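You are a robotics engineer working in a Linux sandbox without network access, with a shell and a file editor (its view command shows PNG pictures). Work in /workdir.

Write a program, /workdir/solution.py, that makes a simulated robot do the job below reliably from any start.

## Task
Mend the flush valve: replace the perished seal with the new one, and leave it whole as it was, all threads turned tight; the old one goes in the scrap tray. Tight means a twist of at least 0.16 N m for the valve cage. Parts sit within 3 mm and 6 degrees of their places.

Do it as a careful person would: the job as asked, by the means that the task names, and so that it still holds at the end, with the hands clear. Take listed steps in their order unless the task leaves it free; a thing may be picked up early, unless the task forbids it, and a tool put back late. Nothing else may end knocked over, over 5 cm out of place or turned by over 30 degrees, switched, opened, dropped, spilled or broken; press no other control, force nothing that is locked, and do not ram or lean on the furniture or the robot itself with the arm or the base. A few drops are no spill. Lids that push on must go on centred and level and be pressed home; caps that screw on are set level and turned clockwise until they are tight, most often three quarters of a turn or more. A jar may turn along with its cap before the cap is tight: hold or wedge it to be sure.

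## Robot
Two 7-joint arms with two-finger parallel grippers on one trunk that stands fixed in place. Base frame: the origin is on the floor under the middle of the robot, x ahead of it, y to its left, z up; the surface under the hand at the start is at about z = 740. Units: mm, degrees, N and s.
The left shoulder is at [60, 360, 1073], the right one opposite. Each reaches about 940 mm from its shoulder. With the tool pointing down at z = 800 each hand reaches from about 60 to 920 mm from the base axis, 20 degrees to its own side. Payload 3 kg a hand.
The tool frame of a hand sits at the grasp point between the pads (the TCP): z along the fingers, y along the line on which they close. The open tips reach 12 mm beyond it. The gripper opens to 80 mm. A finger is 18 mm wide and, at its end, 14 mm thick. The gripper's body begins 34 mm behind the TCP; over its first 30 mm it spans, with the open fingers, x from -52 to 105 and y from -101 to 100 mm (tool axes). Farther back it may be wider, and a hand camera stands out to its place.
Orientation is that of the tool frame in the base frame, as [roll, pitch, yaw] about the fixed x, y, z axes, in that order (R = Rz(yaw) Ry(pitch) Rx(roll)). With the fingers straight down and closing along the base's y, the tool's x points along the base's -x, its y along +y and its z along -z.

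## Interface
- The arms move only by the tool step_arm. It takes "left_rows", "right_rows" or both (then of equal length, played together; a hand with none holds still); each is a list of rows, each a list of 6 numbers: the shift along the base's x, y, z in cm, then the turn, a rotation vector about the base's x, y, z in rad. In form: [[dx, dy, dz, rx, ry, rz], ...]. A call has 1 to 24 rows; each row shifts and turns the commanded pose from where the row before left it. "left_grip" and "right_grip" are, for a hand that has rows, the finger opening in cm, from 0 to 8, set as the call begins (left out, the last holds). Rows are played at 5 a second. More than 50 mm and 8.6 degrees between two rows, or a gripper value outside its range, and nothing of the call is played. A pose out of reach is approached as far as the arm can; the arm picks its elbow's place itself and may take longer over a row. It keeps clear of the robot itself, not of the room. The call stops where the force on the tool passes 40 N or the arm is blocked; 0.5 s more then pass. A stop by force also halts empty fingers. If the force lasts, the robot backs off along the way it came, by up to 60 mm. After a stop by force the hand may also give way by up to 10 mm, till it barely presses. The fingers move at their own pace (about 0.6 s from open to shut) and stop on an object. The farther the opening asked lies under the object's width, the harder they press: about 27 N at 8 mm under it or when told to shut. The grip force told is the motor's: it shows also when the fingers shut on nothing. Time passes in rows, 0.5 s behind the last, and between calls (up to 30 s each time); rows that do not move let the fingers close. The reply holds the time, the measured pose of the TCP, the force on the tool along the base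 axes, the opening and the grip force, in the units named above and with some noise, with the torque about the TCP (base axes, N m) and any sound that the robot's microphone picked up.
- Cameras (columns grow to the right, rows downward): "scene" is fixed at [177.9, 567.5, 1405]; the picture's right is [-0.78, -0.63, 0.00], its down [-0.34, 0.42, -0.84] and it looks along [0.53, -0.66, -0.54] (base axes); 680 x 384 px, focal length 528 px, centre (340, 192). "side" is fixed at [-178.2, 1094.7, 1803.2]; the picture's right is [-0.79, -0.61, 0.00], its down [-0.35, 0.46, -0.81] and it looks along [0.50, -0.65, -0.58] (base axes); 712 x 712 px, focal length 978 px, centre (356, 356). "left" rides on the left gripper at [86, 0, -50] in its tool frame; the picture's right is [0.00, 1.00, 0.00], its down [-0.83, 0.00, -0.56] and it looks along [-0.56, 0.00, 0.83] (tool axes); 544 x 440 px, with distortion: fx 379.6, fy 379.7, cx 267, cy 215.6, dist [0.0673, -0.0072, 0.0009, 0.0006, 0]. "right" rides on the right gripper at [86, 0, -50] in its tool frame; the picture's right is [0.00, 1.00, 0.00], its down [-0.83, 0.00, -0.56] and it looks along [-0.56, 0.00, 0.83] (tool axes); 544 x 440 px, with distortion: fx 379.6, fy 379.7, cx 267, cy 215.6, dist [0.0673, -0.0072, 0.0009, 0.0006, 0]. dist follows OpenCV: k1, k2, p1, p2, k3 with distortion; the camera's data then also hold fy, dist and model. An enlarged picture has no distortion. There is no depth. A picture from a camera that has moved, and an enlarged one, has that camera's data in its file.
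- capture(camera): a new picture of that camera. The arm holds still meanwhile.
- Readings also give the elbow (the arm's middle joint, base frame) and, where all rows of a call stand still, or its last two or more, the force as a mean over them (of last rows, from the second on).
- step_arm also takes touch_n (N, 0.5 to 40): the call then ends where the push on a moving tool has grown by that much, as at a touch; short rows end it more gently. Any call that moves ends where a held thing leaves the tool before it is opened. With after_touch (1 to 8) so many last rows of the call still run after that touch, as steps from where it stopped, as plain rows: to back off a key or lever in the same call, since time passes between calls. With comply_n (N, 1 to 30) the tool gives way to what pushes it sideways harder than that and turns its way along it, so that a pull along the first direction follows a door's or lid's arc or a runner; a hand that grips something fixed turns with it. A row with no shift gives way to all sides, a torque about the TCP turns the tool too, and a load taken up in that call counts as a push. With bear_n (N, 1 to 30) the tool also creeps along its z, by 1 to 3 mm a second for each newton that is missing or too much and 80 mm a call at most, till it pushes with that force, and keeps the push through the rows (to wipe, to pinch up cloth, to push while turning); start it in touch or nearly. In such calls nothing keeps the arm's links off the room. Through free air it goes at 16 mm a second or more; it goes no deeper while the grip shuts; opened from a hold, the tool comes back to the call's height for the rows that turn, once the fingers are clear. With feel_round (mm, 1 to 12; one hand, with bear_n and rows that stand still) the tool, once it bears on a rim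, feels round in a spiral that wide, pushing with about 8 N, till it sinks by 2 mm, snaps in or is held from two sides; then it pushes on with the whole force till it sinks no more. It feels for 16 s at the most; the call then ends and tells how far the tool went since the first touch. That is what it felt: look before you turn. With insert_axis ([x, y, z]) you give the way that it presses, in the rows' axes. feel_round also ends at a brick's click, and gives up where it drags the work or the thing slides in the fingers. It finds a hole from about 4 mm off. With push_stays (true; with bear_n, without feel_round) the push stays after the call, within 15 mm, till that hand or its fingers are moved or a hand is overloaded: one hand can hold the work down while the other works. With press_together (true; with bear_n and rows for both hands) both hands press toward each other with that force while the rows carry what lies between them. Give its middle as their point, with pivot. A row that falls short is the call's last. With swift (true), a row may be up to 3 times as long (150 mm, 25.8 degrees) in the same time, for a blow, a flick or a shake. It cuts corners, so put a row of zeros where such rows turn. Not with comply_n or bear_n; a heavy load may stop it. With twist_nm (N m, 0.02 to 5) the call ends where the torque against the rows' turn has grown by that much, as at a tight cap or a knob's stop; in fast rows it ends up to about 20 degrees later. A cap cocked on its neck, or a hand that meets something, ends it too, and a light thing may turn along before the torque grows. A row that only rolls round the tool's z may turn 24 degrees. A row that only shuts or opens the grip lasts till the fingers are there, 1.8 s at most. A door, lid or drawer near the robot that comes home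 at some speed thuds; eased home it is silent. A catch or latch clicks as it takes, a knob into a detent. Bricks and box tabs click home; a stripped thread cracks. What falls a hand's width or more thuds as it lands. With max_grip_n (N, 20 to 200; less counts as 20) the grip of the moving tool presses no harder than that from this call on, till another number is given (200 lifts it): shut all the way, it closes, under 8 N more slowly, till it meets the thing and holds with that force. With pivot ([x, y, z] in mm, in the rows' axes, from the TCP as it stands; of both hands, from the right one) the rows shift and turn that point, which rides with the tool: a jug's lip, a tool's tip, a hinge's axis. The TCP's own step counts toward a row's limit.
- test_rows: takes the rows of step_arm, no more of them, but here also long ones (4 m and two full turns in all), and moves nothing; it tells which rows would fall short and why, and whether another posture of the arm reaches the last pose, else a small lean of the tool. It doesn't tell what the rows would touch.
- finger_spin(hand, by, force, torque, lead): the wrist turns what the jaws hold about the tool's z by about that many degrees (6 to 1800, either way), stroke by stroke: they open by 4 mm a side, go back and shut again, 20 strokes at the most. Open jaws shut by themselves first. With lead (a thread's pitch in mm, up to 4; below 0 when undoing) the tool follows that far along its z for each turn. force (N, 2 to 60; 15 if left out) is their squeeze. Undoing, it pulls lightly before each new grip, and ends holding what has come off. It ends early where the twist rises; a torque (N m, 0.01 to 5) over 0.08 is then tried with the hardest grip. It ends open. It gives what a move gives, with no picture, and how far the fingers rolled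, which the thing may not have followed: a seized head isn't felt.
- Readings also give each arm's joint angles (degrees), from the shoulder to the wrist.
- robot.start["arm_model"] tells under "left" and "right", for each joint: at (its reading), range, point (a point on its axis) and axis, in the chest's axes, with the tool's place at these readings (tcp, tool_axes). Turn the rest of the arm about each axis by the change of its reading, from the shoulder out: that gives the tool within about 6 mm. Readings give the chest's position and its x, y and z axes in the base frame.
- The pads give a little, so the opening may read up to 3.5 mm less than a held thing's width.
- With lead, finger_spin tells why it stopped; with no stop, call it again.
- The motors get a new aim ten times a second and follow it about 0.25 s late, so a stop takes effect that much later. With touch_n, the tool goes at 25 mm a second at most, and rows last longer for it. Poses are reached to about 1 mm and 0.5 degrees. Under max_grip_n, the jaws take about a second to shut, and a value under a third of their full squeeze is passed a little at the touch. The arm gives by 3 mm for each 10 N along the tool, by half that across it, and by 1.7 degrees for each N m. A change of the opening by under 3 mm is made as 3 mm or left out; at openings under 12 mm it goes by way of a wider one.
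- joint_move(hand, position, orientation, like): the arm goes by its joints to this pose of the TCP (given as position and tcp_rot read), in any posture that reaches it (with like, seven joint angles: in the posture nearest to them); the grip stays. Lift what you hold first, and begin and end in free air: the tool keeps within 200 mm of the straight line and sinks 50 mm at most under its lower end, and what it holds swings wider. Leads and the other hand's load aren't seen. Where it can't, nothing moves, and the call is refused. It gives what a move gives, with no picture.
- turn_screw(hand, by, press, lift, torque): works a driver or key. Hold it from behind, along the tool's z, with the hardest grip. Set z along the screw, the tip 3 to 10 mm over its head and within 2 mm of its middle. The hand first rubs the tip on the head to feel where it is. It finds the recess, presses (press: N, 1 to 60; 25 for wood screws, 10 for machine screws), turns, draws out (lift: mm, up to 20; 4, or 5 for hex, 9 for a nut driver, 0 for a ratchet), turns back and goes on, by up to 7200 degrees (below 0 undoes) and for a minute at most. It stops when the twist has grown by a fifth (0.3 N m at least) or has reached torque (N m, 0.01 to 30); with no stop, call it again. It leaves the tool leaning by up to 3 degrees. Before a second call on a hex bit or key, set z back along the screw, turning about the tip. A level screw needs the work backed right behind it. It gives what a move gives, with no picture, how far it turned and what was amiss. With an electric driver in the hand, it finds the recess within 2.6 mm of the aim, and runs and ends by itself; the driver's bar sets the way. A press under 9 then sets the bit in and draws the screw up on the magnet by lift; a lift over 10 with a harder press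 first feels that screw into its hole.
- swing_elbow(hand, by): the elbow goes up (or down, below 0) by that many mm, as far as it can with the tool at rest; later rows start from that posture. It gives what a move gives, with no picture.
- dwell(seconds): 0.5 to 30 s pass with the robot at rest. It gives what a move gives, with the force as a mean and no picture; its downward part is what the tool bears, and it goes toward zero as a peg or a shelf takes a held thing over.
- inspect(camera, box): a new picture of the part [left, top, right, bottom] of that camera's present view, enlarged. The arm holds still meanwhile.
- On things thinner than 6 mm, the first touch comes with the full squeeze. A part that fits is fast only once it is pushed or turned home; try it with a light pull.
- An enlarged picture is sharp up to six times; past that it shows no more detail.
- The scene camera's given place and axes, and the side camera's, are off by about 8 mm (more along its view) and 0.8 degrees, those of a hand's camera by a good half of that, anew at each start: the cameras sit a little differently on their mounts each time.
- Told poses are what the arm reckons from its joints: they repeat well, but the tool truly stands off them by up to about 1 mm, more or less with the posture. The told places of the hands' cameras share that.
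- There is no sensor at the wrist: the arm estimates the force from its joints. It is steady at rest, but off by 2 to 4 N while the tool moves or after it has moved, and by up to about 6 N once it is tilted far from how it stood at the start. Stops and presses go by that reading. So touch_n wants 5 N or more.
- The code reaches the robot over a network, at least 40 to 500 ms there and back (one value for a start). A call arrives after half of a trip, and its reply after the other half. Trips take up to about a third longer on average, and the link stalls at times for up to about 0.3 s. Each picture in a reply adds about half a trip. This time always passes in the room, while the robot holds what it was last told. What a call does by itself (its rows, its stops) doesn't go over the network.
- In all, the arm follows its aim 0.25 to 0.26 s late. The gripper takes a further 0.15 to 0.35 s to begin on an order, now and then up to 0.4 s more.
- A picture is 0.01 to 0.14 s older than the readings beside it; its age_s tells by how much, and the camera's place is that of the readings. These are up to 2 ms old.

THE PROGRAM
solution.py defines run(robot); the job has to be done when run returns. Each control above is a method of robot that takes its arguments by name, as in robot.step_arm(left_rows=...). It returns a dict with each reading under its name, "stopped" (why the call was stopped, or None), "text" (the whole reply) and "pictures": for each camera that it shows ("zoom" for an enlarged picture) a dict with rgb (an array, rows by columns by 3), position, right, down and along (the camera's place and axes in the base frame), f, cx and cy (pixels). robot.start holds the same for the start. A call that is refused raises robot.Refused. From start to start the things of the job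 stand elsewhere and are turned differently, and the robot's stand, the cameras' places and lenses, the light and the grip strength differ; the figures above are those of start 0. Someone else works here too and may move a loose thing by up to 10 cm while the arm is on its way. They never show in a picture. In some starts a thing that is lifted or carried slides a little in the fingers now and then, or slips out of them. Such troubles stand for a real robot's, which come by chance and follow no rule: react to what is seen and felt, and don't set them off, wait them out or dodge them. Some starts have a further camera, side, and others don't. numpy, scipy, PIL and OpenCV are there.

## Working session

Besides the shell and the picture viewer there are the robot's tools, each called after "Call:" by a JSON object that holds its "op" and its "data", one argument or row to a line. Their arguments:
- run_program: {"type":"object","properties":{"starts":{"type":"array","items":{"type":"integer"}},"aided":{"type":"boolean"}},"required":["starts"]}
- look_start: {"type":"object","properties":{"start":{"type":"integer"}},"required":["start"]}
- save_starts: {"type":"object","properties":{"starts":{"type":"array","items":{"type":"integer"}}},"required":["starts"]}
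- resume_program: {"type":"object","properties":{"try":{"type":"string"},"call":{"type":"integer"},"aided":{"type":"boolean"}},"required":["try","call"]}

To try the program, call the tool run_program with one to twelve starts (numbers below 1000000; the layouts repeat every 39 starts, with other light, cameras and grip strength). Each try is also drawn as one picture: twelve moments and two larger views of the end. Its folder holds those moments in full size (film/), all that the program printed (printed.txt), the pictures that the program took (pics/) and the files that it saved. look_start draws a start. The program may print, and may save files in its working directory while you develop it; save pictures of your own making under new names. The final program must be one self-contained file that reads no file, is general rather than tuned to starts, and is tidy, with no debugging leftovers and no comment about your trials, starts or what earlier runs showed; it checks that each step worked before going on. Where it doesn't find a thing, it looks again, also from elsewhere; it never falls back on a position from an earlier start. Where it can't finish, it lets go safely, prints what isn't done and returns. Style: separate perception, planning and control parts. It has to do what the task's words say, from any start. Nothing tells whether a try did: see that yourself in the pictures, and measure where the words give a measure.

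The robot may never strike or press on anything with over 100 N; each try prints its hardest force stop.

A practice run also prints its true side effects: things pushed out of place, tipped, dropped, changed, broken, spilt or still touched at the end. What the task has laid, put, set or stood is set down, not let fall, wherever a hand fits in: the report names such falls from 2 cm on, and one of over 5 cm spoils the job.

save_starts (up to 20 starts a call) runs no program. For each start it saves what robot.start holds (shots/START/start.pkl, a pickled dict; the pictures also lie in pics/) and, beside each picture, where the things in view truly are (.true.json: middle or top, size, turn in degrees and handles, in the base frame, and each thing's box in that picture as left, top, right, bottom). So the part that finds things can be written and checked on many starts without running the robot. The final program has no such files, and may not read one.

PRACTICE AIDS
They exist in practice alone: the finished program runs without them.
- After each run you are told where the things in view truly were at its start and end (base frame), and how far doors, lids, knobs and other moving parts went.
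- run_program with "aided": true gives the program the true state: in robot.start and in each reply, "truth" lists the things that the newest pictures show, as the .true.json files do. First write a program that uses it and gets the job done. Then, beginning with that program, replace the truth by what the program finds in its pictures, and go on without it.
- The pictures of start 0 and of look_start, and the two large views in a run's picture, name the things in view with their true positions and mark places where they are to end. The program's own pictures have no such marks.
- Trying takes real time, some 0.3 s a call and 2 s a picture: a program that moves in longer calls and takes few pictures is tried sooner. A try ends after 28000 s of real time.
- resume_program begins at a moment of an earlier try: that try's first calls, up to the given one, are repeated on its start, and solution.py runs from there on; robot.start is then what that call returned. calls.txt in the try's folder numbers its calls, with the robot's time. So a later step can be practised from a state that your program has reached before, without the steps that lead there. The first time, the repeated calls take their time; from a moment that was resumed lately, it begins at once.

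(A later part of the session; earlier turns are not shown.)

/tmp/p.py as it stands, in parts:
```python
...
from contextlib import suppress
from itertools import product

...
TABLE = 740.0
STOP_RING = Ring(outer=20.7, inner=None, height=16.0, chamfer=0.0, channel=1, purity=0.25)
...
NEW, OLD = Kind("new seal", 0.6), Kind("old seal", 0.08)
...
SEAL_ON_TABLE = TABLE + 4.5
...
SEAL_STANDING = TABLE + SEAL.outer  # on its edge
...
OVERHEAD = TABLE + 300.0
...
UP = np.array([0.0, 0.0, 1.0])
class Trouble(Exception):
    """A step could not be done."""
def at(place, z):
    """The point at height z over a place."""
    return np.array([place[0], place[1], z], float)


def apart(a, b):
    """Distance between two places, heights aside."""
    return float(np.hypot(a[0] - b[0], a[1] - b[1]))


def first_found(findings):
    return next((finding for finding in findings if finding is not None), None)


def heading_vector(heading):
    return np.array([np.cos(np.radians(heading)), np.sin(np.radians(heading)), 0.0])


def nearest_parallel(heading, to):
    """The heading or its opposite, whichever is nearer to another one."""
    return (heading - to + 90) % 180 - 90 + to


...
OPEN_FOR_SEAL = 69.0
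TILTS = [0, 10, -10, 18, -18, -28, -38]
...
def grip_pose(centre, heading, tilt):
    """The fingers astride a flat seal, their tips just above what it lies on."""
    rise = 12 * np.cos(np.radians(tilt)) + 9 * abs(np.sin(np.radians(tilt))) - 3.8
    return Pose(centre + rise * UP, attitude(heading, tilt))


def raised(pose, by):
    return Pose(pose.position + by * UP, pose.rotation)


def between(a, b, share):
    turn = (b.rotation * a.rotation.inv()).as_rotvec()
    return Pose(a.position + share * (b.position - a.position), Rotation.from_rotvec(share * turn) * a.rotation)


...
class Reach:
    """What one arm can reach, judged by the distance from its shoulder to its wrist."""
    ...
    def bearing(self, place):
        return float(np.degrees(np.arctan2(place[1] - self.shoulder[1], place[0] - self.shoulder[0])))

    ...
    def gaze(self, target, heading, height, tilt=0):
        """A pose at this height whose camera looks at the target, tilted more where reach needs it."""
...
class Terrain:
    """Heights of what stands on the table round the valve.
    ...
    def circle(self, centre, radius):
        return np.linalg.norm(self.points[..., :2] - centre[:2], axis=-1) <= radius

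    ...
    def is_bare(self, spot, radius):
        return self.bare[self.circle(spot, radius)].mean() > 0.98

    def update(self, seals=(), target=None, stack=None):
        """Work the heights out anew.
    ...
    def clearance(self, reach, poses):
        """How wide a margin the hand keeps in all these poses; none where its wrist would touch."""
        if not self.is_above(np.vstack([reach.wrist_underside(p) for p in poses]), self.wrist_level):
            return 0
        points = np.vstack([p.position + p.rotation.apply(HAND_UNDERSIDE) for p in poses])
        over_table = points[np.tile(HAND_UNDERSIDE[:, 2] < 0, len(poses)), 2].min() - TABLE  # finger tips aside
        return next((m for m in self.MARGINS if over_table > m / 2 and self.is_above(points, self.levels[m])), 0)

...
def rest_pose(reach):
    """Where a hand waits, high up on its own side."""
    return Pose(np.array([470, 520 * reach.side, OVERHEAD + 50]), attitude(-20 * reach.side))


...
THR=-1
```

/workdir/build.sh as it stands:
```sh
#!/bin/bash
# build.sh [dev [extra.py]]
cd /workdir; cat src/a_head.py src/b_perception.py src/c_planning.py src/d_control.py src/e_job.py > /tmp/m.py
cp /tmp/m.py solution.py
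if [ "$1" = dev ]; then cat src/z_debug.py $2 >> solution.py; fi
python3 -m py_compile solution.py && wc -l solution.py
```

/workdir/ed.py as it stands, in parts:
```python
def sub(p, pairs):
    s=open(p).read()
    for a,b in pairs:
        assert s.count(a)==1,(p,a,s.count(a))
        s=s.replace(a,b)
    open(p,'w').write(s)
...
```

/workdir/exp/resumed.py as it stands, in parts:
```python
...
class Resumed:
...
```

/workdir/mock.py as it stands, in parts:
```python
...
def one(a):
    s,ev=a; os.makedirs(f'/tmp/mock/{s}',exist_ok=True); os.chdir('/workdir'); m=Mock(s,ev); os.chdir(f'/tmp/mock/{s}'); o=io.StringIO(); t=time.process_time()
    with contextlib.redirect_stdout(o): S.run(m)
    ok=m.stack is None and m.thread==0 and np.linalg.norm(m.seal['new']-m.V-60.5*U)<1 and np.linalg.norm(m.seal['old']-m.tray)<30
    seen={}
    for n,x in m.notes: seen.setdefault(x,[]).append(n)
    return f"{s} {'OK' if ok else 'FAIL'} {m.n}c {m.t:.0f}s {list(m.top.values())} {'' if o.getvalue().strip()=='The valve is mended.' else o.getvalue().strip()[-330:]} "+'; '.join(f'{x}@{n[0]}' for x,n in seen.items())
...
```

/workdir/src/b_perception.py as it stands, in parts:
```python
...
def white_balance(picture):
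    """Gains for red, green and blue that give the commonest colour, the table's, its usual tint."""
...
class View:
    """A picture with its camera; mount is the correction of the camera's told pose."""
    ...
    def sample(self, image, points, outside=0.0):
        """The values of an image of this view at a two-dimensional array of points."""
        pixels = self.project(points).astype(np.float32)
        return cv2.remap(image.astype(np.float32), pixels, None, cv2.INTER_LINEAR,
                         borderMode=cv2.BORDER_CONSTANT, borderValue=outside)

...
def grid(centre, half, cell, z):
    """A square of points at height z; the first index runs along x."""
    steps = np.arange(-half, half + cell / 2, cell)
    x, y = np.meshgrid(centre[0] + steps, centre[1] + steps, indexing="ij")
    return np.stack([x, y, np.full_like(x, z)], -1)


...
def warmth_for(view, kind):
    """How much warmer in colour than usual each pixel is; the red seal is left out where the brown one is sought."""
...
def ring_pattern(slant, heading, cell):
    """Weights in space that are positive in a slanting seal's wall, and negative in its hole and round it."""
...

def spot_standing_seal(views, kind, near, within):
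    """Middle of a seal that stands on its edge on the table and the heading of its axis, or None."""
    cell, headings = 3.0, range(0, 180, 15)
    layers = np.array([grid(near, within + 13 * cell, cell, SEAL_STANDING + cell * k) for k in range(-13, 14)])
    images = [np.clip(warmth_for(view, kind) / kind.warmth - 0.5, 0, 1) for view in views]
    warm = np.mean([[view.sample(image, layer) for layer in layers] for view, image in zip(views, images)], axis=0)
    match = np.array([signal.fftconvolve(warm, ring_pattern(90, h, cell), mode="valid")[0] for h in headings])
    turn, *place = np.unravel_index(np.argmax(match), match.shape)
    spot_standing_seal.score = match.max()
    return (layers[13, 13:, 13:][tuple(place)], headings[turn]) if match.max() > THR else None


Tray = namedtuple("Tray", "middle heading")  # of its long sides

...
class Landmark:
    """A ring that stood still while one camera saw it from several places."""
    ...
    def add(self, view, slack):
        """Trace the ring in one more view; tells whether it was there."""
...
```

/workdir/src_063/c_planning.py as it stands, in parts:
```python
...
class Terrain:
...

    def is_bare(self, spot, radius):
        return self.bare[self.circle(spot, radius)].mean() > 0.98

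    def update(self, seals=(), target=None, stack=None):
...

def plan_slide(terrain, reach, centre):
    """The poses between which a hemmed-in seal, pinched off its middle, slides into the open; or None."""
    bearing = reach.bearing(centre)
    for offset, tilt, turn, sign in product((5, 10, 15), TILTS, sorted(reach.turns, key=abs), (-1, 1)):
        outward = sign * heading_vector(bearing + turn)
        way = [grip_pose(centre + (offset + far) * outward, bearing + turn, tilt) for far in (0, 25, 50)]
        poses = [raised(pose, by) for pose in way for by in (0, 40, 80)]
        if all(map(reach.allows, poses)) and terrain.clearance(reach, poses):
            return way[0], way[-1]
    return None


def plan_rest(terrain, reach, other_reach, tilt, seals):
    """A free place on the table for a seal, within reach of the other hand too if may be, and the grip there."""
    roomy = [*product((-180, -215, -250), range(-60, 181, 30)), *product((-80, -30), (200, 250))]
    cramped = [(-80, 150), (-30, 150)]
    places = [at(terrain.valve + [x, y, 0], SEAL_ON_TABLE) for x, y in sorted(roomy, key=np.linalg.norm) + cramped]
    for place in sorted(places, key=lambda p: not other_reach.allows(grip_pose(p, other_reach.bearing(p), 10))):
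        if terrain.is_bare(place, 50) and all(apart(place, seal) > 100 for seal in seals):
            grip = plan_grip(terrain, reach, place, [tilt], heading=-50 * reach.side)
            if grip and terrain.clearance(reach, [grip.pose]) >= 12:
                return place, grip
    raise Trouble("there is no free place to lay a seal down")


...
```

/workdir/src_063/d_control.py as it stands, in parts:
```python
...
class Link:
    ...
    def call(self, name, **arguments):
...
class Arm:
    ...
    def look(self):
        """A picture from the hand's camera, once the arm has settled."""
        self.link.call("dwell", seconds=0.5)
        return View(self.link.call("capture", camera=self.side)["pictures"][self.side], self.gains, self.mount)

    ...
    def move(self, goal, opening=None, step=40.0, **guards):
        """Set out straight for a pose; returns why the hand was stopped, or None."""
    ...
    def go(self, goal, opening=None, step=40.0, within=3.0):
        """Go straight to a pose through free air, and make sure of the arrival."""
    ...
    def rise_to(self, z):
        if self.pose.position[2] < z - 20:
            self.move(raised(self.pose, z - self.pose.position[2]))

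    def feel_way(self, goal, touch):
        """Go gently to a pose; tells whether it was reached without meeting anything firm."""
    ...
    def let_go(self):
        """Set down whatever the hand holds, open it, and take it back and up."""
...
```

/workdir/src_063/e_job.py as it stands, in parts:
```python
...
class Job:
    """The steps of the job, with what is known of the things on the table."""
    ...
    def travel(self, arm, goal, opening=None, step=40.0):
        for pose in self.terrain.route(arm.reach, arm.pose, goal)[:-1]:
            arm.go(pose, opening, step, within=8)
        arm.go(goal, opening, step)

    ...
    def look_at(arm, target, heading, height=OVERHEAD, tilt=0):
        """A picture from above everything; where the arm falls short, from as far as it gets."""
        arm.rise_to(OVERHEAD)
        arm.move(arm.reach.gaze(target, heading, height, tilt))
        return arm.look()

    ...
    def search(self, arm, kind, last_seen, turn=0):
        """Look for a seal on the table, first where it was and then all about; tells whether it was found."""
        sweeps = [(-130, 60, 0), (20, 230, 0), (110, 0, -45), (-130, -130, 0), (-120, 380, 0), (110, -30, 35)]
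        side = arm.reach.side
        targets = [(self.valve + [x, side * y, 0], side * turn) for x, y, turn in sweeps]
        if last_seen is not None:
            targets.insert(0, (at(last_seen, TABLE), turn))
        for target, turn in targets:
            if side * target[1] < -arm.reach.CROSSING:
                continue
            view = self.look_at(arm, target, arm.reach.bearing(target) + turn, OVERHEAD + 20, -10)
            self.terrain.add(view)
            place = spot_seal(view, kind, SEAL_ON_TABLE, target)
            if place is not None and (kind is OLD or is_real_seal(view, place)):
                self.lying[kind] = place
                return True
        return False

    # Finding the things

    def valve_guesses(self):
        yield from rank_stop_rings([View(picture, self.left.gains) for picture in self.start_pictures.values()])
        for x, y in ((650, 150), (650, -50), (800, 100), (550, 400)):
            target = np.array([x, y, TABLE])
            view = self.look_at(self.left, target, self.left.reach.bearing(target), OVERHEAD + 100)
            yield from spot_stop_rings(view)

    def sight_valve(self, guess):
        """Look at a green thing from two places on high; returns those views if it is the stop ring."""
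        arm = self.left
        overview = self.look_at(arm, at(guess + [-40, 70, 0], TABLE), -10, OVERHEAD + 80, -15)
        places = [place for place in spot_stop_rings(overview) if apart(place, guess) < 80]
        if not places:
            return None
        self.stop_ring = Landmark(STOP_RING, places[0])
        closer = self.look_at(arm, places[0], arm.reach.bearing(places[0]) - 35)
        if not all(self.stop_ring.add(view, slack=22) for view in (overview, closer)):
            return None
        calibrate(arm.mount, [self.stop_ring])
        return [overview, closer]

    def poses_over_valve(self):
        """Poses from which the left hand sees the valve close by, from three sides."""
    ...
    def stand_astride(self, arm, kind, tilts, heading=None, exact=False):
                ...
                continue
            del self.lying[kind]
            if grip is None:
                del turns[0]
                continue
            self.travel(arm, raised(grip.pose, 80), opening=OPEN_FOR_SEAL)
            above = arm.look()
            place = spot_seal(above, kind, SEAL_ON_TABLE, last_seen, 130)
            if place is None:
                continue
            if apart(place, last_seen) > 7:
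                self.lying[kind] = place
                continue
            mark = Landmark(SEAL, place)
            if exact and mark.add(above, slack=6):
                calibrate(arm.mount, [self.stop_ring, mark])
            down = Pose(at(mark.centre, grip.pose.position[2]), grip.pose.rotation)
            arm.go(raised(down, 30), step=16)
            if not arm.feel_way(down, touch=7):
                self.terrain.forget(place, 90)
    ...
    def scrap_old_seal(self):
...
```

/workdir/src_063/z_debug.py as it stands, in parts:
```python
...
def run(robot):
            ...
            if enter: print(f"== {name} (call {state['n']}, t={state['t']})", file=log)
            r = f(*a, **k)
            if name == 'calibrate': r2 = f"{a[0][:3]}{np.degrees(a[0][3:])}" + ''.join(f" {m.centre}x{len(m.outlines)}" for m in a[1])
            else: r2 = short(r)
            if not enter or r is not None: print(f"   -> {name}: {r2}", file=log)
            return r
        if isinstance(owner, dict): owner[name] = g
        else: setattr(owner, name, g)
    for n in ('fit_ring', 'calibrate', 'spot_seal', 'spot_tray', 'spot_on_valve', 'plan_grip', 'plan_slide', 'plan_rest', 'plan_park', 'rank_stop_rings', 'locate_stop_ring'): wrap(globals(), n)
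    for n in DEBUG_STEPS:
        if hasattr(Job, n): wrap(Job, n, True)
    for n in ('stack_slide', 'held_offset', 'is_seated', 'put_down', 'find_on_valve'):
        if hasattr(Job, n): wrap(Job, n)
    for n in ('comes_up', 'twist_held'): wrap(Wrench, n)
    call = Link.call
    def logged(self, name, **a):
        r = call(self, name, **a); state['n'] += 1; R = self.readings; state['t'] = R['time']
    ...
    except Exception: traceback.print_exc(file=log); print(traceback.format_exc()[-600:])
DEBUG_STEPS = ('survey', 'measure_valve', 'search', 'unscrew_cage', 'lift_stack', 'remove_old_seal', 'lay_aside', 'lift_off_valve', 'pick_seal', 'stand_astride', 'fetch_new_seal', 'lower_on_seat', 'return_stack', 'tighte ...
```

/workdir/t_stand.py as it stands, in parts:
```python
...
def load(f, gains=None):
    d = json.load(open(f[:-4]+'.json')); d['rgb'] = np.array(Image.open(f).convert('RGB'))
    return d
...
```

```bash
cd /workdir && python3 - <<'EOF'
from ed import *
sub(B, [('''    spot_standing_seal.score = match.max()
''',''),('match.max() > THR else None','match.max() > 0.5 else None')])
sub(C, [('''    def is_bare(self, spot, radius):
        return self.bare[self.circle(spot, radius)].mean() > 0.98
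''','''    def bare_share(self, spot, radius):
        return self.bare[self.circle(spot, radius)].mean()
'''),
('if terrain.is_bare(place, 50) and all','if terrain.bare_share(place, 50) > 0.98 and all'),
('''def plan_slide(terrain, reach, centre):''','''def is_passable(terrain, reach, way):
    """Whether the hand can come down into each of these poses."""
    poses = [raised(pose, by) for pose in way for by in (0, 40, 80)]
    return all(map(reach.allows, poses)) and terrain.clearance(reach, poses) > 0


def plan_slide(terrain, reach, centre):'''),
('''        poses = [raised(pose, by) for pose in way for by in (0, 40, 80)]
        if all(map(reach.allows, poses)) and terrain.clearance(reach, poses):
            return way[0], way[-1]
    return None
''','''        if is_passable(terrain, reach, way):
            return way[0], way[-1]
    return None


def plan_tip(terrain, reach, middle, axis):
    """The poses between which a finger tips a standing seal over, toward open table if may be; or None."""
    sides = sorted((axis, axis + 180), key=lambda side: -terrain.bare_share(middle + 40 * heading_vector(side), 60))
    for side, skew, tilt in product(sides, (0, 20, -20), TILTS):
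        heading = nearest_parallel(side + skew + 90, reach.bearing(middle))
        way = [grip_pose(middle + 14 * UP + far * heading_vector(side + skew), heading, tilt) for far in (0, 25, 50)]
        if is_passable(terrain, reach, way):
            return way[0], way[-1]
    return None
''')])
sub(J, [('''        if last_seen is not None:
            targets.insert(0, (at(last_seen, TABLE), turn))
        for target, turn in targets:
''','''        if last_seen is not None:
            targets.insert(0, (at(last_seen, TABLE), turn))
        views = []
        for target, turn in targets:
'''),
('''                self.lying[kind] = place
                return True
        return False

    # Finding the things
''','''                self.lying[kind] = place
                return True
            views.append(view)
        standing = first_found(spot_standing_seal([view], kind, self.valve, 360) for view in views)
        return standing is not None and self.tip_over(arm, kind, standing[0])

    def tip_over(self, arm, kind, near):
        """Tip over a seal that has come to stand on its edge near a place; tells whether there was one."""
        views = [self.look_at(arm, at(near, TABLE), arm.reach.bearing(near) + turn, tilt=5) for turn in (-50, 0, 50)]
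        standing = spot_standing_seal(views, kind, near, 60)
        if standing is None:
            return False
        for view in views:
            self.terrain.add(view)
        self.terrain.update(self.lying.values(), standing[0], self.parked)
        way = plan_tip(self.terrain, arm.reach, *standing)
        if way is None:
            return False
        start, end = way
        self.travel(arm, raised(start, 40), opening=OPEN_FOR_SEAL)
        if arm.feel_way(start, touch=7):
            arm.feel_way(end, touch=10)
        arm.go(raised(arm.pose, 50), within=8)
        self.lying[kind] = at(standing[0] + 0.65 * (end.position - start.position), SEAL_ON_TABLE)
        return True

    # Finding the things
'''),
('''            if place is None:
                continue
            if apart(place, last_seen) > 7:''','''            if place is None:
                self.tip_over(arm, kind, last_seen)
                continue
            if apart(place, last_seen) > 7:''')])
sub('src/z_debug.py', [("'plan_slide',", "'plan_slide', 'plan_tip', 'spot_standing_seal',"), ("'slide_out',", "'slide_out', 'tip_over',")])
EOF
grep -n "is_bare" src/*.py mock.py; ./build.sh; cat exp/tight.py | tail -22; sed -n 213,226p runs/063_start757/calls.txt; sed -n 1,200p mock.py
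```

```text
1665 solution.py
        self.start = {**st, 'arm_model': ARM_MODEL, 'pictures': pics}
    def __getattr__(self, n): return getattr(self._r, n)


def dev_run(robot):
    job = Job(Resumed(robot)); arm = job.left
    w = Wrench(arm, at(arm.pose.position, TABLE)); w.engage = lambda h: None
    play = arm.play
    def logged(rows, opening=None, **g):
        s = play(rows, opening, **g); t = arm.link.readings.get('truth') or []; t = t.get('things') if isinstance(t, dict) else t
        y = arm.closing_line
        print(len(rows), opening, f"h{np.degrees(np.arctan2(-y[0], y[1])):.1f}", arm.read('position'), arm.read('force'), arm.read('moment'), arm.width, arm.read('grasp_force'), (s or '')[:22], [x.get('yaw') for x in t if x['name'] == 'valve cage'])
        return s
    arm.play = logged
    held = w.twist_held; n = [0]
    def twist():
        v = held(); print('TWIST', round(v, 2)); n[0] += 1
        if n[0] == 4: raise Trouble('enough')
        return v
    w.twist_held = twist
    try: w.tighten(0)
    except Trouble as e: print(e)
213 437.3 s step_arm
214 438.3 s step_arm
215 439.9 s step_arm
216 441.1 s dwell
217 441.3 s capture
218 443.5 s step_arm
219 447.1 s joint_move
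220 449.2 s step_arm
221 450.5 s dwell
222 450.7 s capture
223 454.0 s step_arm
224 455.3 s dwell
225 455.5 s capture
226 458.6 s step_arm
"""Offline stand-in for the robot: perfect moves, simple renderer, crude contacts. mock.py [-e EVENT] starts..."""
import sys,os,time,io,contextlib,importlib.util
import numpy as np,cv2
from scipy.spatial.transform import Rotation as Ro
from truth import truth,start
from kin import Kin
spec=importlib.util.spec_from_file_location('sol','/workdir/solution.py'); S=importlib.util.module_from_spec(spec); spec.loader.exec_module(S)
U=np.array([0,0,1.])
LEAF={0:(1039,16,-91),12:(1021,110,-89),13:(1068,161,-92),21:(953,150,-88),23:(921,65,-93),24:(940,-26,-90),26:(980,172,-85),29:(1074,23,-77),33:(921,-48,-101),6:(911,233,-96),7:(1047,-21,-87)}
class Refused(Exception): pass
class Mock:
    Refused=Refused
    def __init__(m,s,events=()):
        m.s=s; m.rng=np.random.default_rng(s); st=start(s%39); T=truth(s); m.events=list(events); m.notes=[]
        m.V=np.r_[T['stop ring']['centre'][:2],740.]; m.leaf=T.get('leaflet') or (lambda l:dict(centre=[l[0],l[1],873],yaw=l[2]))(LEAF.get(s%39,(m.V[0]+290,m.V[1]+60,-90)))
        m.seal={'new':np.r_[T['new seal']['centre'][:2],744.5],'old':m.V+60.5*U}; m.tray=m.V+[-25,-270,0]
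        m.top={}; m.thread=0.; m.stack=None; m.t=0; m.n=0; m.moment=0; m.stackslid=0
        m.p={h:np.array(st[h+'_position'],float) for h in('left','right')}; m.R={h:Ro.from_euler('xyz',st[h+'_tcp_rot'],degrees=True) for h in m.p}
        m.w={h:80. for h in m.p}; m.held={h:None for h in m.p}; m.off={}; m.wr={'left':0,'right':0}
        m.kin={h:Kin(st,h) for h in m.p}; m.reach={h:S.Reach(np.add(st['chest position'],st['arm_model'][h]['point'][0])) for h in m.p}
        m.mount={h:np.r_[m.rng.normal(0,[2.5,2.5,4]),np.radians(m.rng.normal(0,.3,3))] for h in m.p}
        m.cam=st['pictures']['left']; K=np.array([[m.cam['f'],0,m.cam['cx']],[0,m.cam['fy'],m.cam['cy']],[0,0,1]])
        px=np.stack(np.meshgrid(np.arange(544.),np.arange(440.)),-1).reshape(-1,1,2); f=cv2.undistortPoints(px,K,np.array(m.cam['dist']))[:,0]
        m.rays=np.c_[f,np.ones(len(f))].astype(np.float32)
        m.start=dict(st); m.start['pictures']=dict(st['pictures'],left=m.render('left'),right=m.render('right'))
    def note(m,x):
        if not m.notes or m.notes[-1][1]!=x: m.notes.append((m.n,x))
    def solids(m):
        V=m.V; L=[('box',V+[-58,-116,0],V+[58,62,31],(225,215,210)),('cyl',V+23.5*U,34,0,47,(215,208,200)),('cyl',V+28*U,22,0,56,(215,208,200)),('cyl',V+31.5*U,18.5,12,63,(215,208,200)),('cyl',V+[0,-80,73.5],11,0,147,(200,192,185))]
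        t=m.tray
        L+=[('box',t+a,t+b,(45,43,46)) for a,b in(([-50,-65,0],[50,65,4]),([-50,-65,0],[-47,65,25]),([47,-65,0],[50,65,25]),([-50,-65,0],[50,-62,25]),([-50,62,0],[50,65,25]))]
        L+=[('box',V+[200,-560,0],V+[400,-220,170],(40,60,130))]
        if m.stack is None: foot=V+(32+min(m.thread,540)/90)*U; tube=V+53*U
        else: tube=m.stack; foot=tube-35*U; foot[2]=max(foot[2],778 if np.hypot(*(tube-V)[:2])<20 else 740)
        L+=[('cyl',foot+4*U,38.5,34,8,(110,108,110),'stack'),('cyl',foot+45*U,31,0,10,(115,112,112),'stack'),('cyl',foot+70*U,27.5,0,48,(115,112,112),'stack'),('cyl',foot+102*U,20.7,13,16,(55,135,60),'stack'),('cyl',tube+70*U,12.5,0,114,(215,200,185),'stack'),('cyl',tube+133.5*U,20,0,13,(150,150,155),'stack')]
        for k,c in(('new',(205,50,40)),('old',(105,82,60))):
            A=np.eye(3)
            for h in m.p:
                if m.held[h]==k: y=m.R[h].apply([0,1,0]); A=A+np.outer(y,y)*(55.8/(m.w[h]+.3)-1)
            L.append(('cyl',m.seal[k],27.9,19,9,c,k,A))
        return L
    def render(m,h):
        R=m.R[h].as_matrix(); ax=R@np.array([[0,1,0],[-.83,0,-.56],[-.56,0,.83]]).T; ax/=np.linalg.norm(ax,axis=0); pos=m.p[h]+R@[86,0,-50]
        o=(pos+ax@m.mount[h][:3]); d=m.rays@(ax@Ro.from_rotvec(m.mount[h][3:]).as_matrix()).T.astype(np.float32)
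        with np.errstate(all='ignore'):
            t=(740-o[2])/d[:,2]; t[t<0]=1e9; P=o+d*t[:,None]; on=(P[:,0]>m.V[0]-400)&(P[:,0]<m.V[0]+450)&(abs(P[:,1])<800)
            col=np.where(on[:,None],np.float32([140,160,135]),np.float32([130,125,130])); t[~on]=1e9
            def put(tt,ok,c,idx=slice(None)):
                ok=ok&(tt>0)&(tt<t[idx]); i=np.arange(len(t))[idx][ok]; t[i]=tt[ok]; col[i]=c
            if m.leaf:
                c=np.array(m.leaf['centre'],float); a=np.radians(m.leaf['yaw']); e1=np.array([np.cos(a),np.sin(a),0]); b=np.cross(U,e1); e2=b*.5+U*.866; n=np.cross(e1,e2)
                tt=((c-o)@n)/(d@n); Q=o+d*tt[:,None]-c; put(tt,(abs(Q@e1)<215)&(abs(Q@e2)<152),(225,212,200)); m.leafax=(c,e1,e2,n)
            for s in m.solids():
                if s[0]=='box':
                    a,b=(s[1]-o)/d,(s[2]-o)/d; t0=np.minimum(a,b).max(1); put(t0,t0<np.maximum(a,b).min(1),s[3])
                else:
                    c,R0,r0,H,k=s[1:6]; A=s[7] if len(s)>7 else np.eye(3); oo=A@(o-c); v=c-o
                    idx=np.nonzero((d@v)**2>(v@v-R0**2-H*H/4-100)*(d*d).sum(1))[0]; dd=d[idx]@A.T
                    for z in(H/2,-H/2):
                        tt=(z-oo[2])/dd[:,2]; rr=np.hypot(oo[0]+dd[:,0]*tt,oo[1]+dd[:,1]*tt); put(tt,(rr<R0)&(rr>=r0+.5*(r0>0)),k,idx)
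                    for r,sg,hh in((R0,-1,H/2),(r0,1,H/2-.5)):
                        a=(dd[:,:2]**2).sum(1); b=dd[:,:2]@oo[:2]; tt=(-b+sg*np.sqrt(b*b-a*(oo[:2]@oo[:2]-r*r)))/a; put(tt,abs(oo[2]+dd[:,2]*tt)<hh,np.array(k)*.85,idx)
        im=col.reshape(440,544,3); g=int(m.w[h]/2*4.5); im[345:,max(267-g-75,0):267-g]=50; im[345:,267+g:267+g+75]=50
        im=np.clip(cv2.GaussianBlur(im,(0,0),.7)+m.rng.normal(0,2,im.shape),0,255).astype(np.uint8)
        if os.environ.get('PICS'): cv2.imwrite(f'/tmp/mock/{m.s}_{m.n:03d}_{h}.png',im[::-1,::-1,::-1])
        return dict(m.cam,rgb=im,position=pos,right=ax[:,0],down=ax[:,1],along=ax[:,2])
    def reply(m,stopped=None,**k):
        m.n+=1; r={'time':round(m.t,1),'stopped':stopped,'text':stopped or '','pictures':{},**k}
        for h in m.p:
            import warnings
            with warnings.catch_warnings():
                warnings.simplefilter('ignore'); e=m.R[h].as_euler('xyz',degrees=True)
            r.update({h+'_position':m.p[h].round(1).tolist(),h+'_tcp_rot':e.tolist(),h+'_force':[0,0,0],h+'_moment':[0,0,m.moment],h+'_width':round(m.w[h],1),h+'_grasp_force':27 if m.held[h] else 0,h+'_joint angles':[0]*6+[m.q7(h)]})
        return r
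    def q7(m,h):
        y=m.R[h].apply([0,1,0]); a=(np.degrees(np.arctan2(-y[0],y[1]))-m.reach[h].bearing(m.p[h]))*(1 if h=='left' else -1)
        if m.R[h].apply(U)[2]>-.5: m.wr[h]=0; return 0
        m.wr[h]=m.wr[h]+(a-m.wr[h]+180)%360-180
        if not -205<m.wr[h]<116: m.note(h+' WRIST LIMIT')
        return m.wr[h]
    def capture(m,camera): m.t+=.3; return m.reply(pictures={camera:m.render(camera)})
    def dwell(m,seconds): m.t+=seconds; return m.reply()
    def joint_move(m,hand,position,orientation,like):
        R=Ro.from_euler('xyz',orientation,degrees=True)
        if m.kin[hand].ik(np.array(position),R.as_matrix(),like) is None: m.note('IK?')
        m.p[hand],m.R[hand]=np.array(position),R; m.t+=3.5; m.collide(hand); return m.reply()
    def settle(m,k):
        c=m.seal[k]; d=c-m.V; e=c-m.tray
        z=800.5 if np.hypot(*d[:2])<2.5 else 802 if np.hypot(*d[:2])<30 else 775.5 if -58<d[0]<58 and -116<d[1]<62 else 748.5 if abs(e[0])<50 and abs(e[1])<65 else 744.5
        if c[2]-z>15: m.note(f'{k} fell {c[2]-z:.0f}')
        if z==802: c=m.V+d*max(1,14/np.hypot(*d[:2]))
        m.seal[k]=m.V+60.5*U if z==800.5 else np.r_[c[:2],z]
    def setgrip(m,h,w):
        k=m.held[h]
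        if k:
            if k in m.seal and w>56: m.held[h]=None; m.settle(k)
            elif k=='cage' and w>56: m.held[h]=None; m.moment=0
            elif k=='tube' and w>26:
                m.held[h]=None
                if np.hypot(*(m.stack-m.V)[:2])<3 and m.stack[2]<815: m.stack=None; m.thread=min(m.thread,539)
                else: m.note('STACK DROPPED')
            else:
                if k in m.seal: m.w[h]=w
                return
        m.w[h]=w; d=m.p[h]-m.V
        if m.stack is None and np.hypot(*d[:2])<8 and 95<d[2]<120 and w<55: m.held[h]='cage'; m.w[h]=54.7
        elif m.stack is None and np.hypot(*d[:2])<8 and 150<d[2]<175 and w<25: m.held[h]='tube'; m.w[h]=24.5; m.stack=m.V+53*U; m.off[h]=m.stack-m.p[h]
        else:
            for k,c in m.seal.items():
                l=m.R[h].inv().apply(c-m.p[h])
                if w<55 and abs(l[0])<9 and abs(l[1])<12 and -5<l[2]<15:
                    l[1]=0; m.held[h]=k; m.off[h]=l; m.w[h]=55.2 if np.hypot(*(c-m.V)[:2])<3 else w; m.asked=w
    def collide(m,h):
        P=m.p[h]+m.R[h].apply(S.HAND_UNDERSIDE*np.where(S.HAND_UNDERSIDE[:,2:]>-31,[1,1,1],1)+np.where(S.HAND_UNDERSIDE[:,2:]>-31,np.sign(S.HAND_UNDERSIDE[:,1:2])*[0,(m.w[h]-69)/2+1,0],0))
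        if P[:,2].min()<739: m.note(f'{h} in table')
        for s in m.solids():
            if s[0]=='box': hit=np.all((P>s[1])&(P<s[2]),axis=1)
            else:
                if len(s)>6 and (s[6]==m.held[h] or s[6]=='stack' and m.held[h] in('cage','tube')): continue
                hit=(np.hypot(*(P-s[1])[:,:2].T)<s[2]-.5)&(abs(P[:,2]-s[1][2])<s[4]/2)
            if hit.any() and not (s[0]=='cyl' and s[2]==22 and m.held[h]): m.note(f'{h} HITS {s[0]}{(s[1]-m.V).round()}')
        if m.R[h].apply(U)[2]<-.5:
            Wp=m.reach[h].wrist_underside(S.Pose(m.p[h],m.R[h]))
            if any(((np.hypot(*(Wp-c)[:,:2].T)<r)&(Wp[:,2]<z)).any() for c,r,z in [(m.V+[0,-80,0],14,887)]+[(m.V,22,923)]*(m.stack is None)): m.note(h+' WRIST HITS')
        if m.leaf:
            c,e1,e2,n=m.leafax; Q=P-c; k=(abs(Q@e1)<215)&(abs(Q@e2)<152)
            if k.any() and (Q[k]@n).min()<3 and (Q[k]@n).max()>-30: m.note(f'{h} HITS leaflet')
        o='left' if h=='right' else 'right'; Q=m.p[o]+m.R[o].apply(S.HAND_UNDERSIDE[::5])
        if np.linalg.norm(P[::5,None]-Q,axis=2).min()<15: m.note('HANDS MEET')
        if max(m.R[x].apply(U)[2] for x in m.p)<-.5 and np.hypot(*(m.p[h]-m.p[o])[:2])<280 and m.n>1: m.note('HANDS NEAR')
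    def happen(m,h):
        for e in list(m.events):
            kind,k=e.split(':')[:2]; arg=[float(x) for x in e.split(':')[2:]]
            if kind=='move' and m.held[h] is None and k in m.seal and m.seal[k][2]<750 and np.linalg.norm(m.p[h]-m.seal[k])<arg[0]: m.seal[k]=m.seal[k]+[*arg[1:],0]
            elif kind=='move' and k=='tray' and m.held[h]=='old' and h=='right': m.tray=m.tray+[*arg[1:],0]
            elif kind=='askew' and m.held[h]==k and m.seal[k][2]>arg[0] and np.hypot(*(m.seal[k]-m.V)[:2])<5: m.held[h]=None; m.seal[k]=m.seal[k]+[*arg[1:],0]; m.settle(k)
            elif kind=='drop' and m.held[h]==k and m.seal[k][2]>arg[0] and (len(arg)<2 or h=='right'): m.held[h]=None; m.settle(k)
            elif kind=='slide' and m.held[h]==k=='tube' and m.stack[2]>840: m.off[h]=m.off[h]-arg[0]*U
            else: continue
            m.events.remove(e); m.note('event '+e)
    def step_arm(m,left_rows=None,right_rows=None,left_grip=None,right_grip=None,touch_n=None,twist_nm=None,**k):
        h='left' if left_rows else 'right'; rows=np.array(left_rows or right_rows)*[10,10,10,1,1,1]; g=left_grip if h=='left' else right_grip
        if not 1<=len(rows)<=24 or np.linalg.norm(rows[:,:3],axis=1).max()>50 or np.linalg.norm(rows[:,3:],axis=1).max()>np.radians(8.6) or g is not None and not 0<=g<=8: raise Refused('bad rows')
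        if g is not None: m.setgrip(h,g*10)
        m.t+=.8
        for r in np.repeat(rows/4,4,axis=0):
            m.t+=.05; p,R=m.p[h]+r[:3],Ro.from_rotvec(r[3:])*m.R[h]; k=m.held[h]
            if m.reach[h].stretch(S.Pose(p,R))>max(712,m.reach[h].stretch(S.Pose(m.p[h],m.R[h]))): m.note(f'{h} out of reach'); break
            if k=='cage':
                m.thread=min(m.thread+np.degrees(r[5]),560)
                if m.thread<540: p[2]=m.p[h][2]
                if m.thread<0:
                    m.thread=0; m.moment=.6
                    if twist_nm: return m.reply('twist')
            if k=='tube':
                c=p+m.off[h]
                if m.thread<540 and c[2]>813: return m.reply('touch')
                if np.hypot(*(c-m.V)[:2])<20 and c[2]<792.5 and r[2]<0: return m.reply('touch')
                m.stack=c
            if k in m.seal:
                c=p+R.apply(m.off[h]); d=np.hypot(*(c-m.V)[:2])
                if d<30 and r[2]<0 and c[2]<806.5: return m.reply('touch')
                m.top[h[0]+k]=max(m.top.get(h[0]+k,0),round(c[2]-740)); m.seal[k]=c; m.w[h]=55.2 if d<2 and c[2]<805.5 else min(m.w[h],m.asked)
            m.p[h],m.R[h]=p,R; m.collide(h); m.happen(h); m.q7(h)
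        return m.reply()
def one(a):
    s,ev=a; os.makedirs(f'/tmp/mock/{s}',exist_ok=True); os.chdir('/workdir'); m=Mock(s,ev); os.chdir(f'/tmp/mock/{s}'); o=io.StringIO(); t=time.process_time()
    with contextlib.redirect_stdout(o): S.run(m)
    ok=m.stack is None and m.thread==0 and np.linalg.norm(m.seal['new']-m.V-60.5*U)<1 and np.linalg.norm(m.seal['old']-m.tray)<30
    seen={}
    for n,x in m.notes: seen.setdefault(x,[]).append(n)
    return f"{s} {'OK' if ok else 'FAIL'} {m.n}c {m.t:.0f}s {list(m.top.values())} {'' if o.getvalue().strip()=='The valve is mended.' else o.getvalue().strip()[-330:]} "+'; '.join(f'{x}@{n[0]}' for x,n in seen.items())
if __name__=='__main__':
    a=sys.argv[1:]; ev=[x for x in a if ':' in x]; ss=[int(x) for x in a if ':' not in x] or range(39)
    from multiprocessing import Pool
    cv2.setNumThreads(1)
    with Pool(os.cpu_count(),maxtasksperchild=1) as P:
        for r in P.imap(one,[(s,ev) for s in ss]): print(r,flush=True)
```

```bash
cd /workdir && cat exp/resumed.py > exp/stand.py && cat >> exp/stand.py <<'EOF'


def dev_run(robot):
    job = Job(Resumed(robot)); arm = job.left
    job.stop_ring = Landmark(STOP_RING, [660.0, 30.0, 874.2]); job.terrain = Terrain(job.valve)
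    arm.rise_to(OVERHEAD); arm.move(arm.reach.gaze(job.valve + [-40, 70, 0], -10, OVERHEAD + 80, -15)); arm.link.call("dwell", seconds=0.5)
    job.terrain.add(arm.look()); arm.go(rest_pose(arm.reach), within=30)
    job.lying[OLD] = np.array([826.0, -84.0, SEAL_ON_TABLE])
    try: job.scrap_old_seal(); print('scrapped')
    except Trouble as e: print('Trouble', e)
    for a in (job.left, job.right): a.let_go()
EOF
./build.sh dev exp/stand.py
```

```text
1744 solution.py
```

Call:
{"op": "resume_program", "data": {
  "try": "063_start757",
  "call": 219,
  "aided": true
}}

```text
start 757: the program ran to its end; ended at 1027 s after 365 calls; force stops 0; side effects: fv seal old was dropped, not set down; picture: runs/064_start757/film.png
truly, at the start (base frame, mm): new seal middle [585.0, 258.0, 744.0], turned -88.0 degrees; lift tube middle [660.0, 30.0, 856.0], turned -90.0 degrees; stop ring middle [660.0, 30.0, 874.0], turned -90.0 degrees; flush button middle [660.0, 30.0, 916.0], turned -90.0 degrees; valve cage middle [660.0, 30.0, 819.0], turned -90.0 degrees; perished seal middle [660.0, 30.0, 800.0], turned -90.0 degrees; scrap tray top [635.0, -240.0, 744.0], turned -90.0 degrees; scrap tray middle [635.0, -240.0, 752.0], turned -90.0 degrees
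truly, at the end (base frame, mm): new seal middle [660.0, 30.0, 800.0], turned -97.0 degrees; lift tube middle [660.0, 30.0, 856.0], turned -90.0 degrees; stop ring middle [660.0, 30.0, 874.0], turned -89.0 degrees; flush button middle [660.0, 30.0, 916.0], turned -89.0 degrees; valve cage middle [660.0, 30.0, 819.0], turned -84.0 degrees; perished seal middle [809.0, -72.0, 768.0], turned 68.0 degrees; scrap tray top [635.0, -240.0, 744.0], turned -90.0 degrees; scrap tray middle [635.0, -240.0, 752.0], turned -90.0 degrees
truly, parts that move: tool box lid turns from 0 (shut) to 105 (open) degrees: -0 at the start, -0 to -0 on the way, -0 at the end
Trouble neither hand finds a way to the old seal
```

```bash
cd /workdir && ls runs/064_start757 && grep -v '^\[' runs/064_start757/log.txt | head -70 | cut -c1-200
```

```text
calls.txt
film
film.png
log.txt
pics
printed.txt
solution.py
== scrap_old_seal (call 5, t=457.5)
== find_tray (call 5, t=457.5)
   -> spot_tray: ([ 631. -247.  740.],90.00)
   -> find_tray: 
== pick_seal (call 8, t=460.9)
== stand_astride (call 8, t=460.9)
   -> plan_grip: None
== search (call 8, t=460.9)
   -> spot_seal: None
   -> spot_seal: None
   -> spot_seal: None
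   -> spot_seal: None
   -> spot_seal: None
   -> spot_seal: None
   -> spot_seal: [816.33 -86.33 744.5 ]
   -> search: True
   -> plan_grip: G[816.33 -86.33 754.08]h50t10
   -> spot_seal: None
== tip_over (call 33, t=502.2)
   -> spot_standing_seal: None
   -> tip_over: False
== search (call 43, t=516.6)
   -> spot_seal: None
   -> spot_seal: None
   -> spot_seal: None
   -> spot_seal: None
   -> spot_seal: None
   -> spot_seal: None
   -> spot_seal: [816.29 -86.86 744.5 ]
   -> search: True
   -> plan_grip: G[816.29 -86.86 754.08]h50t10
   -> spot_seal: None
== tip_over (call 68, t=558.0)
   -> spot_standing_seal: None
   -> tip_over: False
== search (call 78, t=573.0)
   -> spot_seal: None
   -> spot_seal: None
   -> spot_seal: None
   -> spot_seal: None
   -> spot_seal: None
   -> spot_seal: None
   -> spot_seal: [816.29 -86.86 744.5 ]
   -> search: True
   -> plan_grip: G[816.29 -86.86 754.08]h50t10
   -> spot_seal: None
== tip_over (call 103, t=612.4)
   -> spot_standing_seal: None
   -> tip_over: False
== search (call 113, t=627.2)
   -> spot_seal: None
   -> spot_seal: None
   -> spot_seal: None
   -> spot_seal: None
   -> spot_seal: None
   -> spot_seal: None
   -> spot_seal: [816.29 -86.86 744.5 ]
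   -> search: True
   -> plan_grip: G[816.29 -86.86 754.08]h50t10
   -> spot_seal: None
== tip_over (call 138, t=668.8)
   -> spot_standing_seal: None
   -> tip_over: False
== search (call 148, t=683.3)
   -> spot_seal: None
   -> spot_seal: None
   -> spot_seal: None
   -> spot_seal: None
   -> spot_seal: None
   -> spot_seal: None
```

```bash
cd /workdir && cp final_063.py.bak solution.py && md5sum solution.py && sed -n '/tip_over (call 33/,/tip_over: False/p' runs/064_start757/log.txt | cut -c1-190; ls runs/064_start757/pics | grep png | head -20 | tr '\n' ' '; grep capture runs/064_start757/calls.txt | awk '{print $1}' | sed -n 24,50p | tr '\n' ' '
```

```text
62bcf437b72468de56748d4d67881107  solution.py
== tip_over (call 33, t=502.2)
[34] 504.7 step r n6 p=[816.5,-87.6,1039.7] h=49.8 tl=10.2 F=[1.8,1.3,0.4] Mz=0.05 w=68.8/0.0 q=[21,49,-5,51,10,71,-34]  
[35] 507.6 step r n11 p=[655.3,7.5,1040.6] h=-30.4 tl=5.0 F=[2.1,1.3,-0.1] Mz=0.07 w=68.8/0.1 q=[48,28,-19,86,5,65,60]  
[37] 508.9 capt r n0 p=[655.1,8.0,1040.6] h=-30.2 tl=5.0 F=[1.5,1.3,0.1] Mz=0.07 w=68.8/0.1  
[38] 511.5 step r n7 p=[639.6,-149.6,1039.5] h=20.4 tl=4.7 F=[1.9,1.5,-0.9] Mz=-0.01 w=68.8/0.0 q=[35,11,-16,110,4,54,-3]  
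[40] 512.8 capt r n0 p=[639.6,-149.6,1039.5] h=20.2 tl=4.6 F=[2.0,1.7,-0.5] Mz=-0.03 w=68.8/0.0  
[41] 515.3 step r n7 p=[752.6,-262.2,1040.4] h=70.1 tl=5.2 F=[0.2,1.6,0.1] Mz=0.14 w=68.8/0.0 q=[18,28,-14,86,12,66,-69]  
[43] 516.6 capt r n0 p=[752.0,-262.4,1040.0] h=69.8 tl=5.1 F=[0.5,1.9,0.5] Mz=0.07 w=68.8/0.1  
   -> spot_standing_seal: None
   -> tip_over: False
262_scene.png 263_left.png 264_right.png 268_left.png 272_right.png 275_right.png 278_right.png 282_right.png 285_right.png 288_right.png 291_right.png 294_right.png 299_right.png 303_right.png 306_right.png 309_right.png 312_right.png 316_right.png 319_right.png 322_right.png 162 168 176 217 220 221 222 226 230 233 236 239 242 245 248 251 255 259 262 265 268 271 274 277 280 283 286 
```

```bash
cd /workdir && python3 sheet.py 064_start757:264_right,299_right,303_right,306_right,309_right,294_right,275_right,263_left; cat src/a_head.py src/b_perception.py src/c_planning.py | sed 's/    return (layers\[13, 13:, 13:\]/    spot_standing_seal.score = match.max()\n&/; s/match.max() > 0.5 else None/True else None/' > /tmp/p.py; cat > t_stand2.py <<'EOF'
from t_stand import *
np.set_printoptions(precision=2, suppress=True)
R='runs/064_start757/pics/'
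g1 = white_balance(load(R+'264_right.png')); g0 = white_balance(load('runs/063_start757/pics/000_right.png')); print(g0, g1)
for g in (g0, g1):
    V = [View(load(R+n+'_right.png'), g) for n in ('303','306','309')]
    for vs in ([V[0]],[V[1]],[V[2]],V):
        print(len(vs), spot_standing_seal(vs, OLD, np.array([816,-86,744.5]), 60), spot_standing_seal.score)
EOF
OMP_NUM_THREADS=1 python3 t_stand2.py
```

```text
[1.02 1.   0.97] [1.02 1.   0.97]
1 (array([801. , -71. , 767.9]), 150) 0.82958454
1 (array([804. , -77. , 767.9]), 165) 0.68848383
1 (array([813. , -80. , 767.9]), 165) 0.22359635
3 (array([804. , -74. , 767.9]), 165) 0.41302273
1 (array([801. , -71. , 767.9]), 150) 0.82958454
1 (array([804. , -77. , 767.9]), 165) 0.68848383
1 (array([813. , -80. , 767.9]), 165) 0.22359635
3 (array([804. , -74. , 767.9]), 165) 0.41302273
```

View /tmp/a.png

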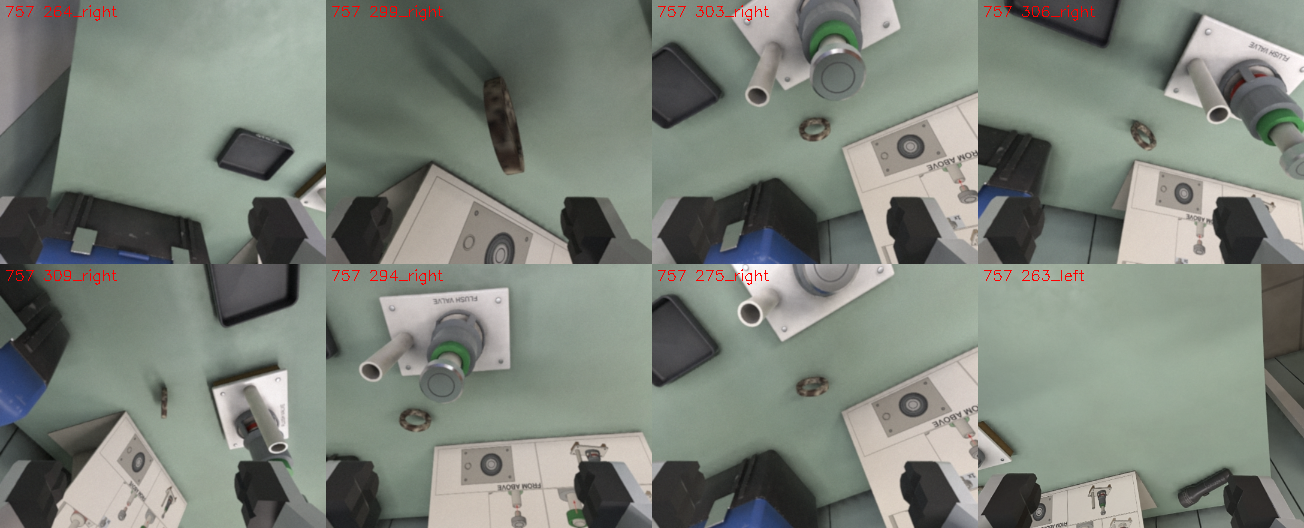

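```bash
cd /workdir && python3 - <<'EOF'
from ed import *
old = between(B, 'def spot_standing_seal(', 'Tray = namedtuple')
sub(B, [(old, '''Standing = namedtuple("Standing", "middle axis")  # the axis as a heading


def spot_standing_seal(view, kind, near, within):
    """A seal that stands on its edge on the table with its face in view, or None."""
    cell, axes = 3.0, range(0, 180, 15)
    layers = np.array([grid(near, within + 13 * cell, cell, SEAL_STANDING + cell * k) for k in range(-13, 14)])
    warm = np.clip(warmth_for(view, kind) / kind.warmth - 0.5, 0, 1)
    space = np.array([view.sample(warm, layer) for layer in layers])
    match = np.array([signal.fftconvolve(space, ring_pattern(90, axis, cell), mode="valid")[0] for axis in axes])
    turn, i, j = np.unravel_index(np.argmax(match), match.shape)
    return Standing(layers[13, 13 + i, 13 + j], axes[turn]) if match.max() > 0.45 else None


def confirm_standing_seal(views, kind, near):
    """A standing seal on whose place two of the views agree, or None; from one side a flat seal looks alike."""
    found = filter(None, (spot_standing_seal(view, kind, near, 60) for view in views))
    return first_found(Standing((a.middle + b.middle) / 2, (a.axis + nearest_parallel(b.axis, a.axis)) / 2)
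                       for a, b in combinations(found, 2) if apart(a.middle, b.middle) < 13)


''')])
sub(A, [('from itertools import product', 'from itertools import combinations, product')])
sub(C, [('''def plan_tip(terrain, reach, middle, axis):
    """The poses between which a finger tips a standing seal over, toward open table if may be; or None."""
''','''def plan_tip(terrain, reach, standing):
    """The poses between which a finger tips a standing seal over, toward open table if may be; or None."""
    middle, axis = standing
''')])
old = between(J, '        standing = first_found(spot_standing_seal', '    # Finding the things')
sub(J, [(old, '''        guesses = filter(None, (spot_standing_seal(view, kind, self.valve, 360) for view in views))
        return any(self.tip_over(arm, kind, guess.middle) for guess in guesses)

    def tip_over(self, arm, kind, near):
        """Tip over a seal that has come to stand on its edge near a place; tells whether there was one."""
        bearing = arm.reach.bearing(near)
        views = [self.look_at(arm, at(near, TABLE), bearing + turn, tilt=5) for turn in (-70, -35, 0, 35, 70)]
        standing = confirm_standing_seal(views, kind, near)
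        if standing is None:
            return False
        for view in views:
            self.terrain.add(view)
        self.terrain.update(self.lying.values(), standing.middle, self.parked)
        way = plan_tip(self.terrain, arm.reach, standing)
        if way is None:
            return False
        start, end = way
        self.travel(arm, raised(start, 40), opening=OPEN_FOR_SEAL)
        if arm.feel_way(start, touch=7):
            arm.feel_way(end, touch=10)
        arm.go(raised(arm.pose, 50), within=8)
        self.lying[kind] = at(standing.middle + 0.65 * (end.position - start.position), SEAL_ON_TABLE)
        return True

''')])
sub('src/z_debug.py', [("'spot_standing_seal',", "'spot_standing_seal', 'confirm_standing_seal',")])
sub('exp/stand.py', [("    job.lying[OLD] = np.array([826.0, -84.0, SEAL_ON_TABLE])\n", "    job.lying[OLD] = np.array([826.0, -84.0, SEAL_ON_TABLE])\n    n = [0]; tip = job.tip_over\n    def limited(*a):\n        n[0] += 1\n        if n[0] > 2: raise Trouble('enough')\n        return tip(*a)\n    job.tip_over = limited\n")])
EOF
cat src/a_head.py src/b_perception.py src/c_planning.py > /tmp/p.py; cat > t_stand2.py <<'EOF'
from t_stand import *
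np.set_printoptions(precision=1, suppress=True)
R='runs/064_start757/pics/'
g = white_balance(load(R+'264_right.png'))
V = [View(load(R+n+'_right.png'), g) for n in ('303','306','309')]
s = confirm_standing_seal(V, OLD, np.array([816,-86,744.5])); print(s)
T = Terrain(np.array([660,30,740.]))
for v in V + [View(load(R+n+'_right.png'), g) for n in ('272','275','278','282','285','288','291','294')]: T.add(v)
T.update([], s.middle, None)
w = plan_tip(T, Reach(np.array([60,-360,1073.])), s)
print(w and [(p.position, p.rotation.as_euler('ZYZ', degrees=True)) for p in w])
EOF
OMP_NUM_THREADS=1 python3 t_stand2.py; ./build.sh dev exp/stand.py
```

```text
Standing(middle=array([802.5, -74. , 767.9]), axis=157.5)
[(array([802.5, -74. , 792.3]), array([ 47.5, 162. ,   0. ])), (array([ 839.4, -107.8,  792.3]), array([ 47.5, 162. ,   0. ]))]
1762 solution.py
```

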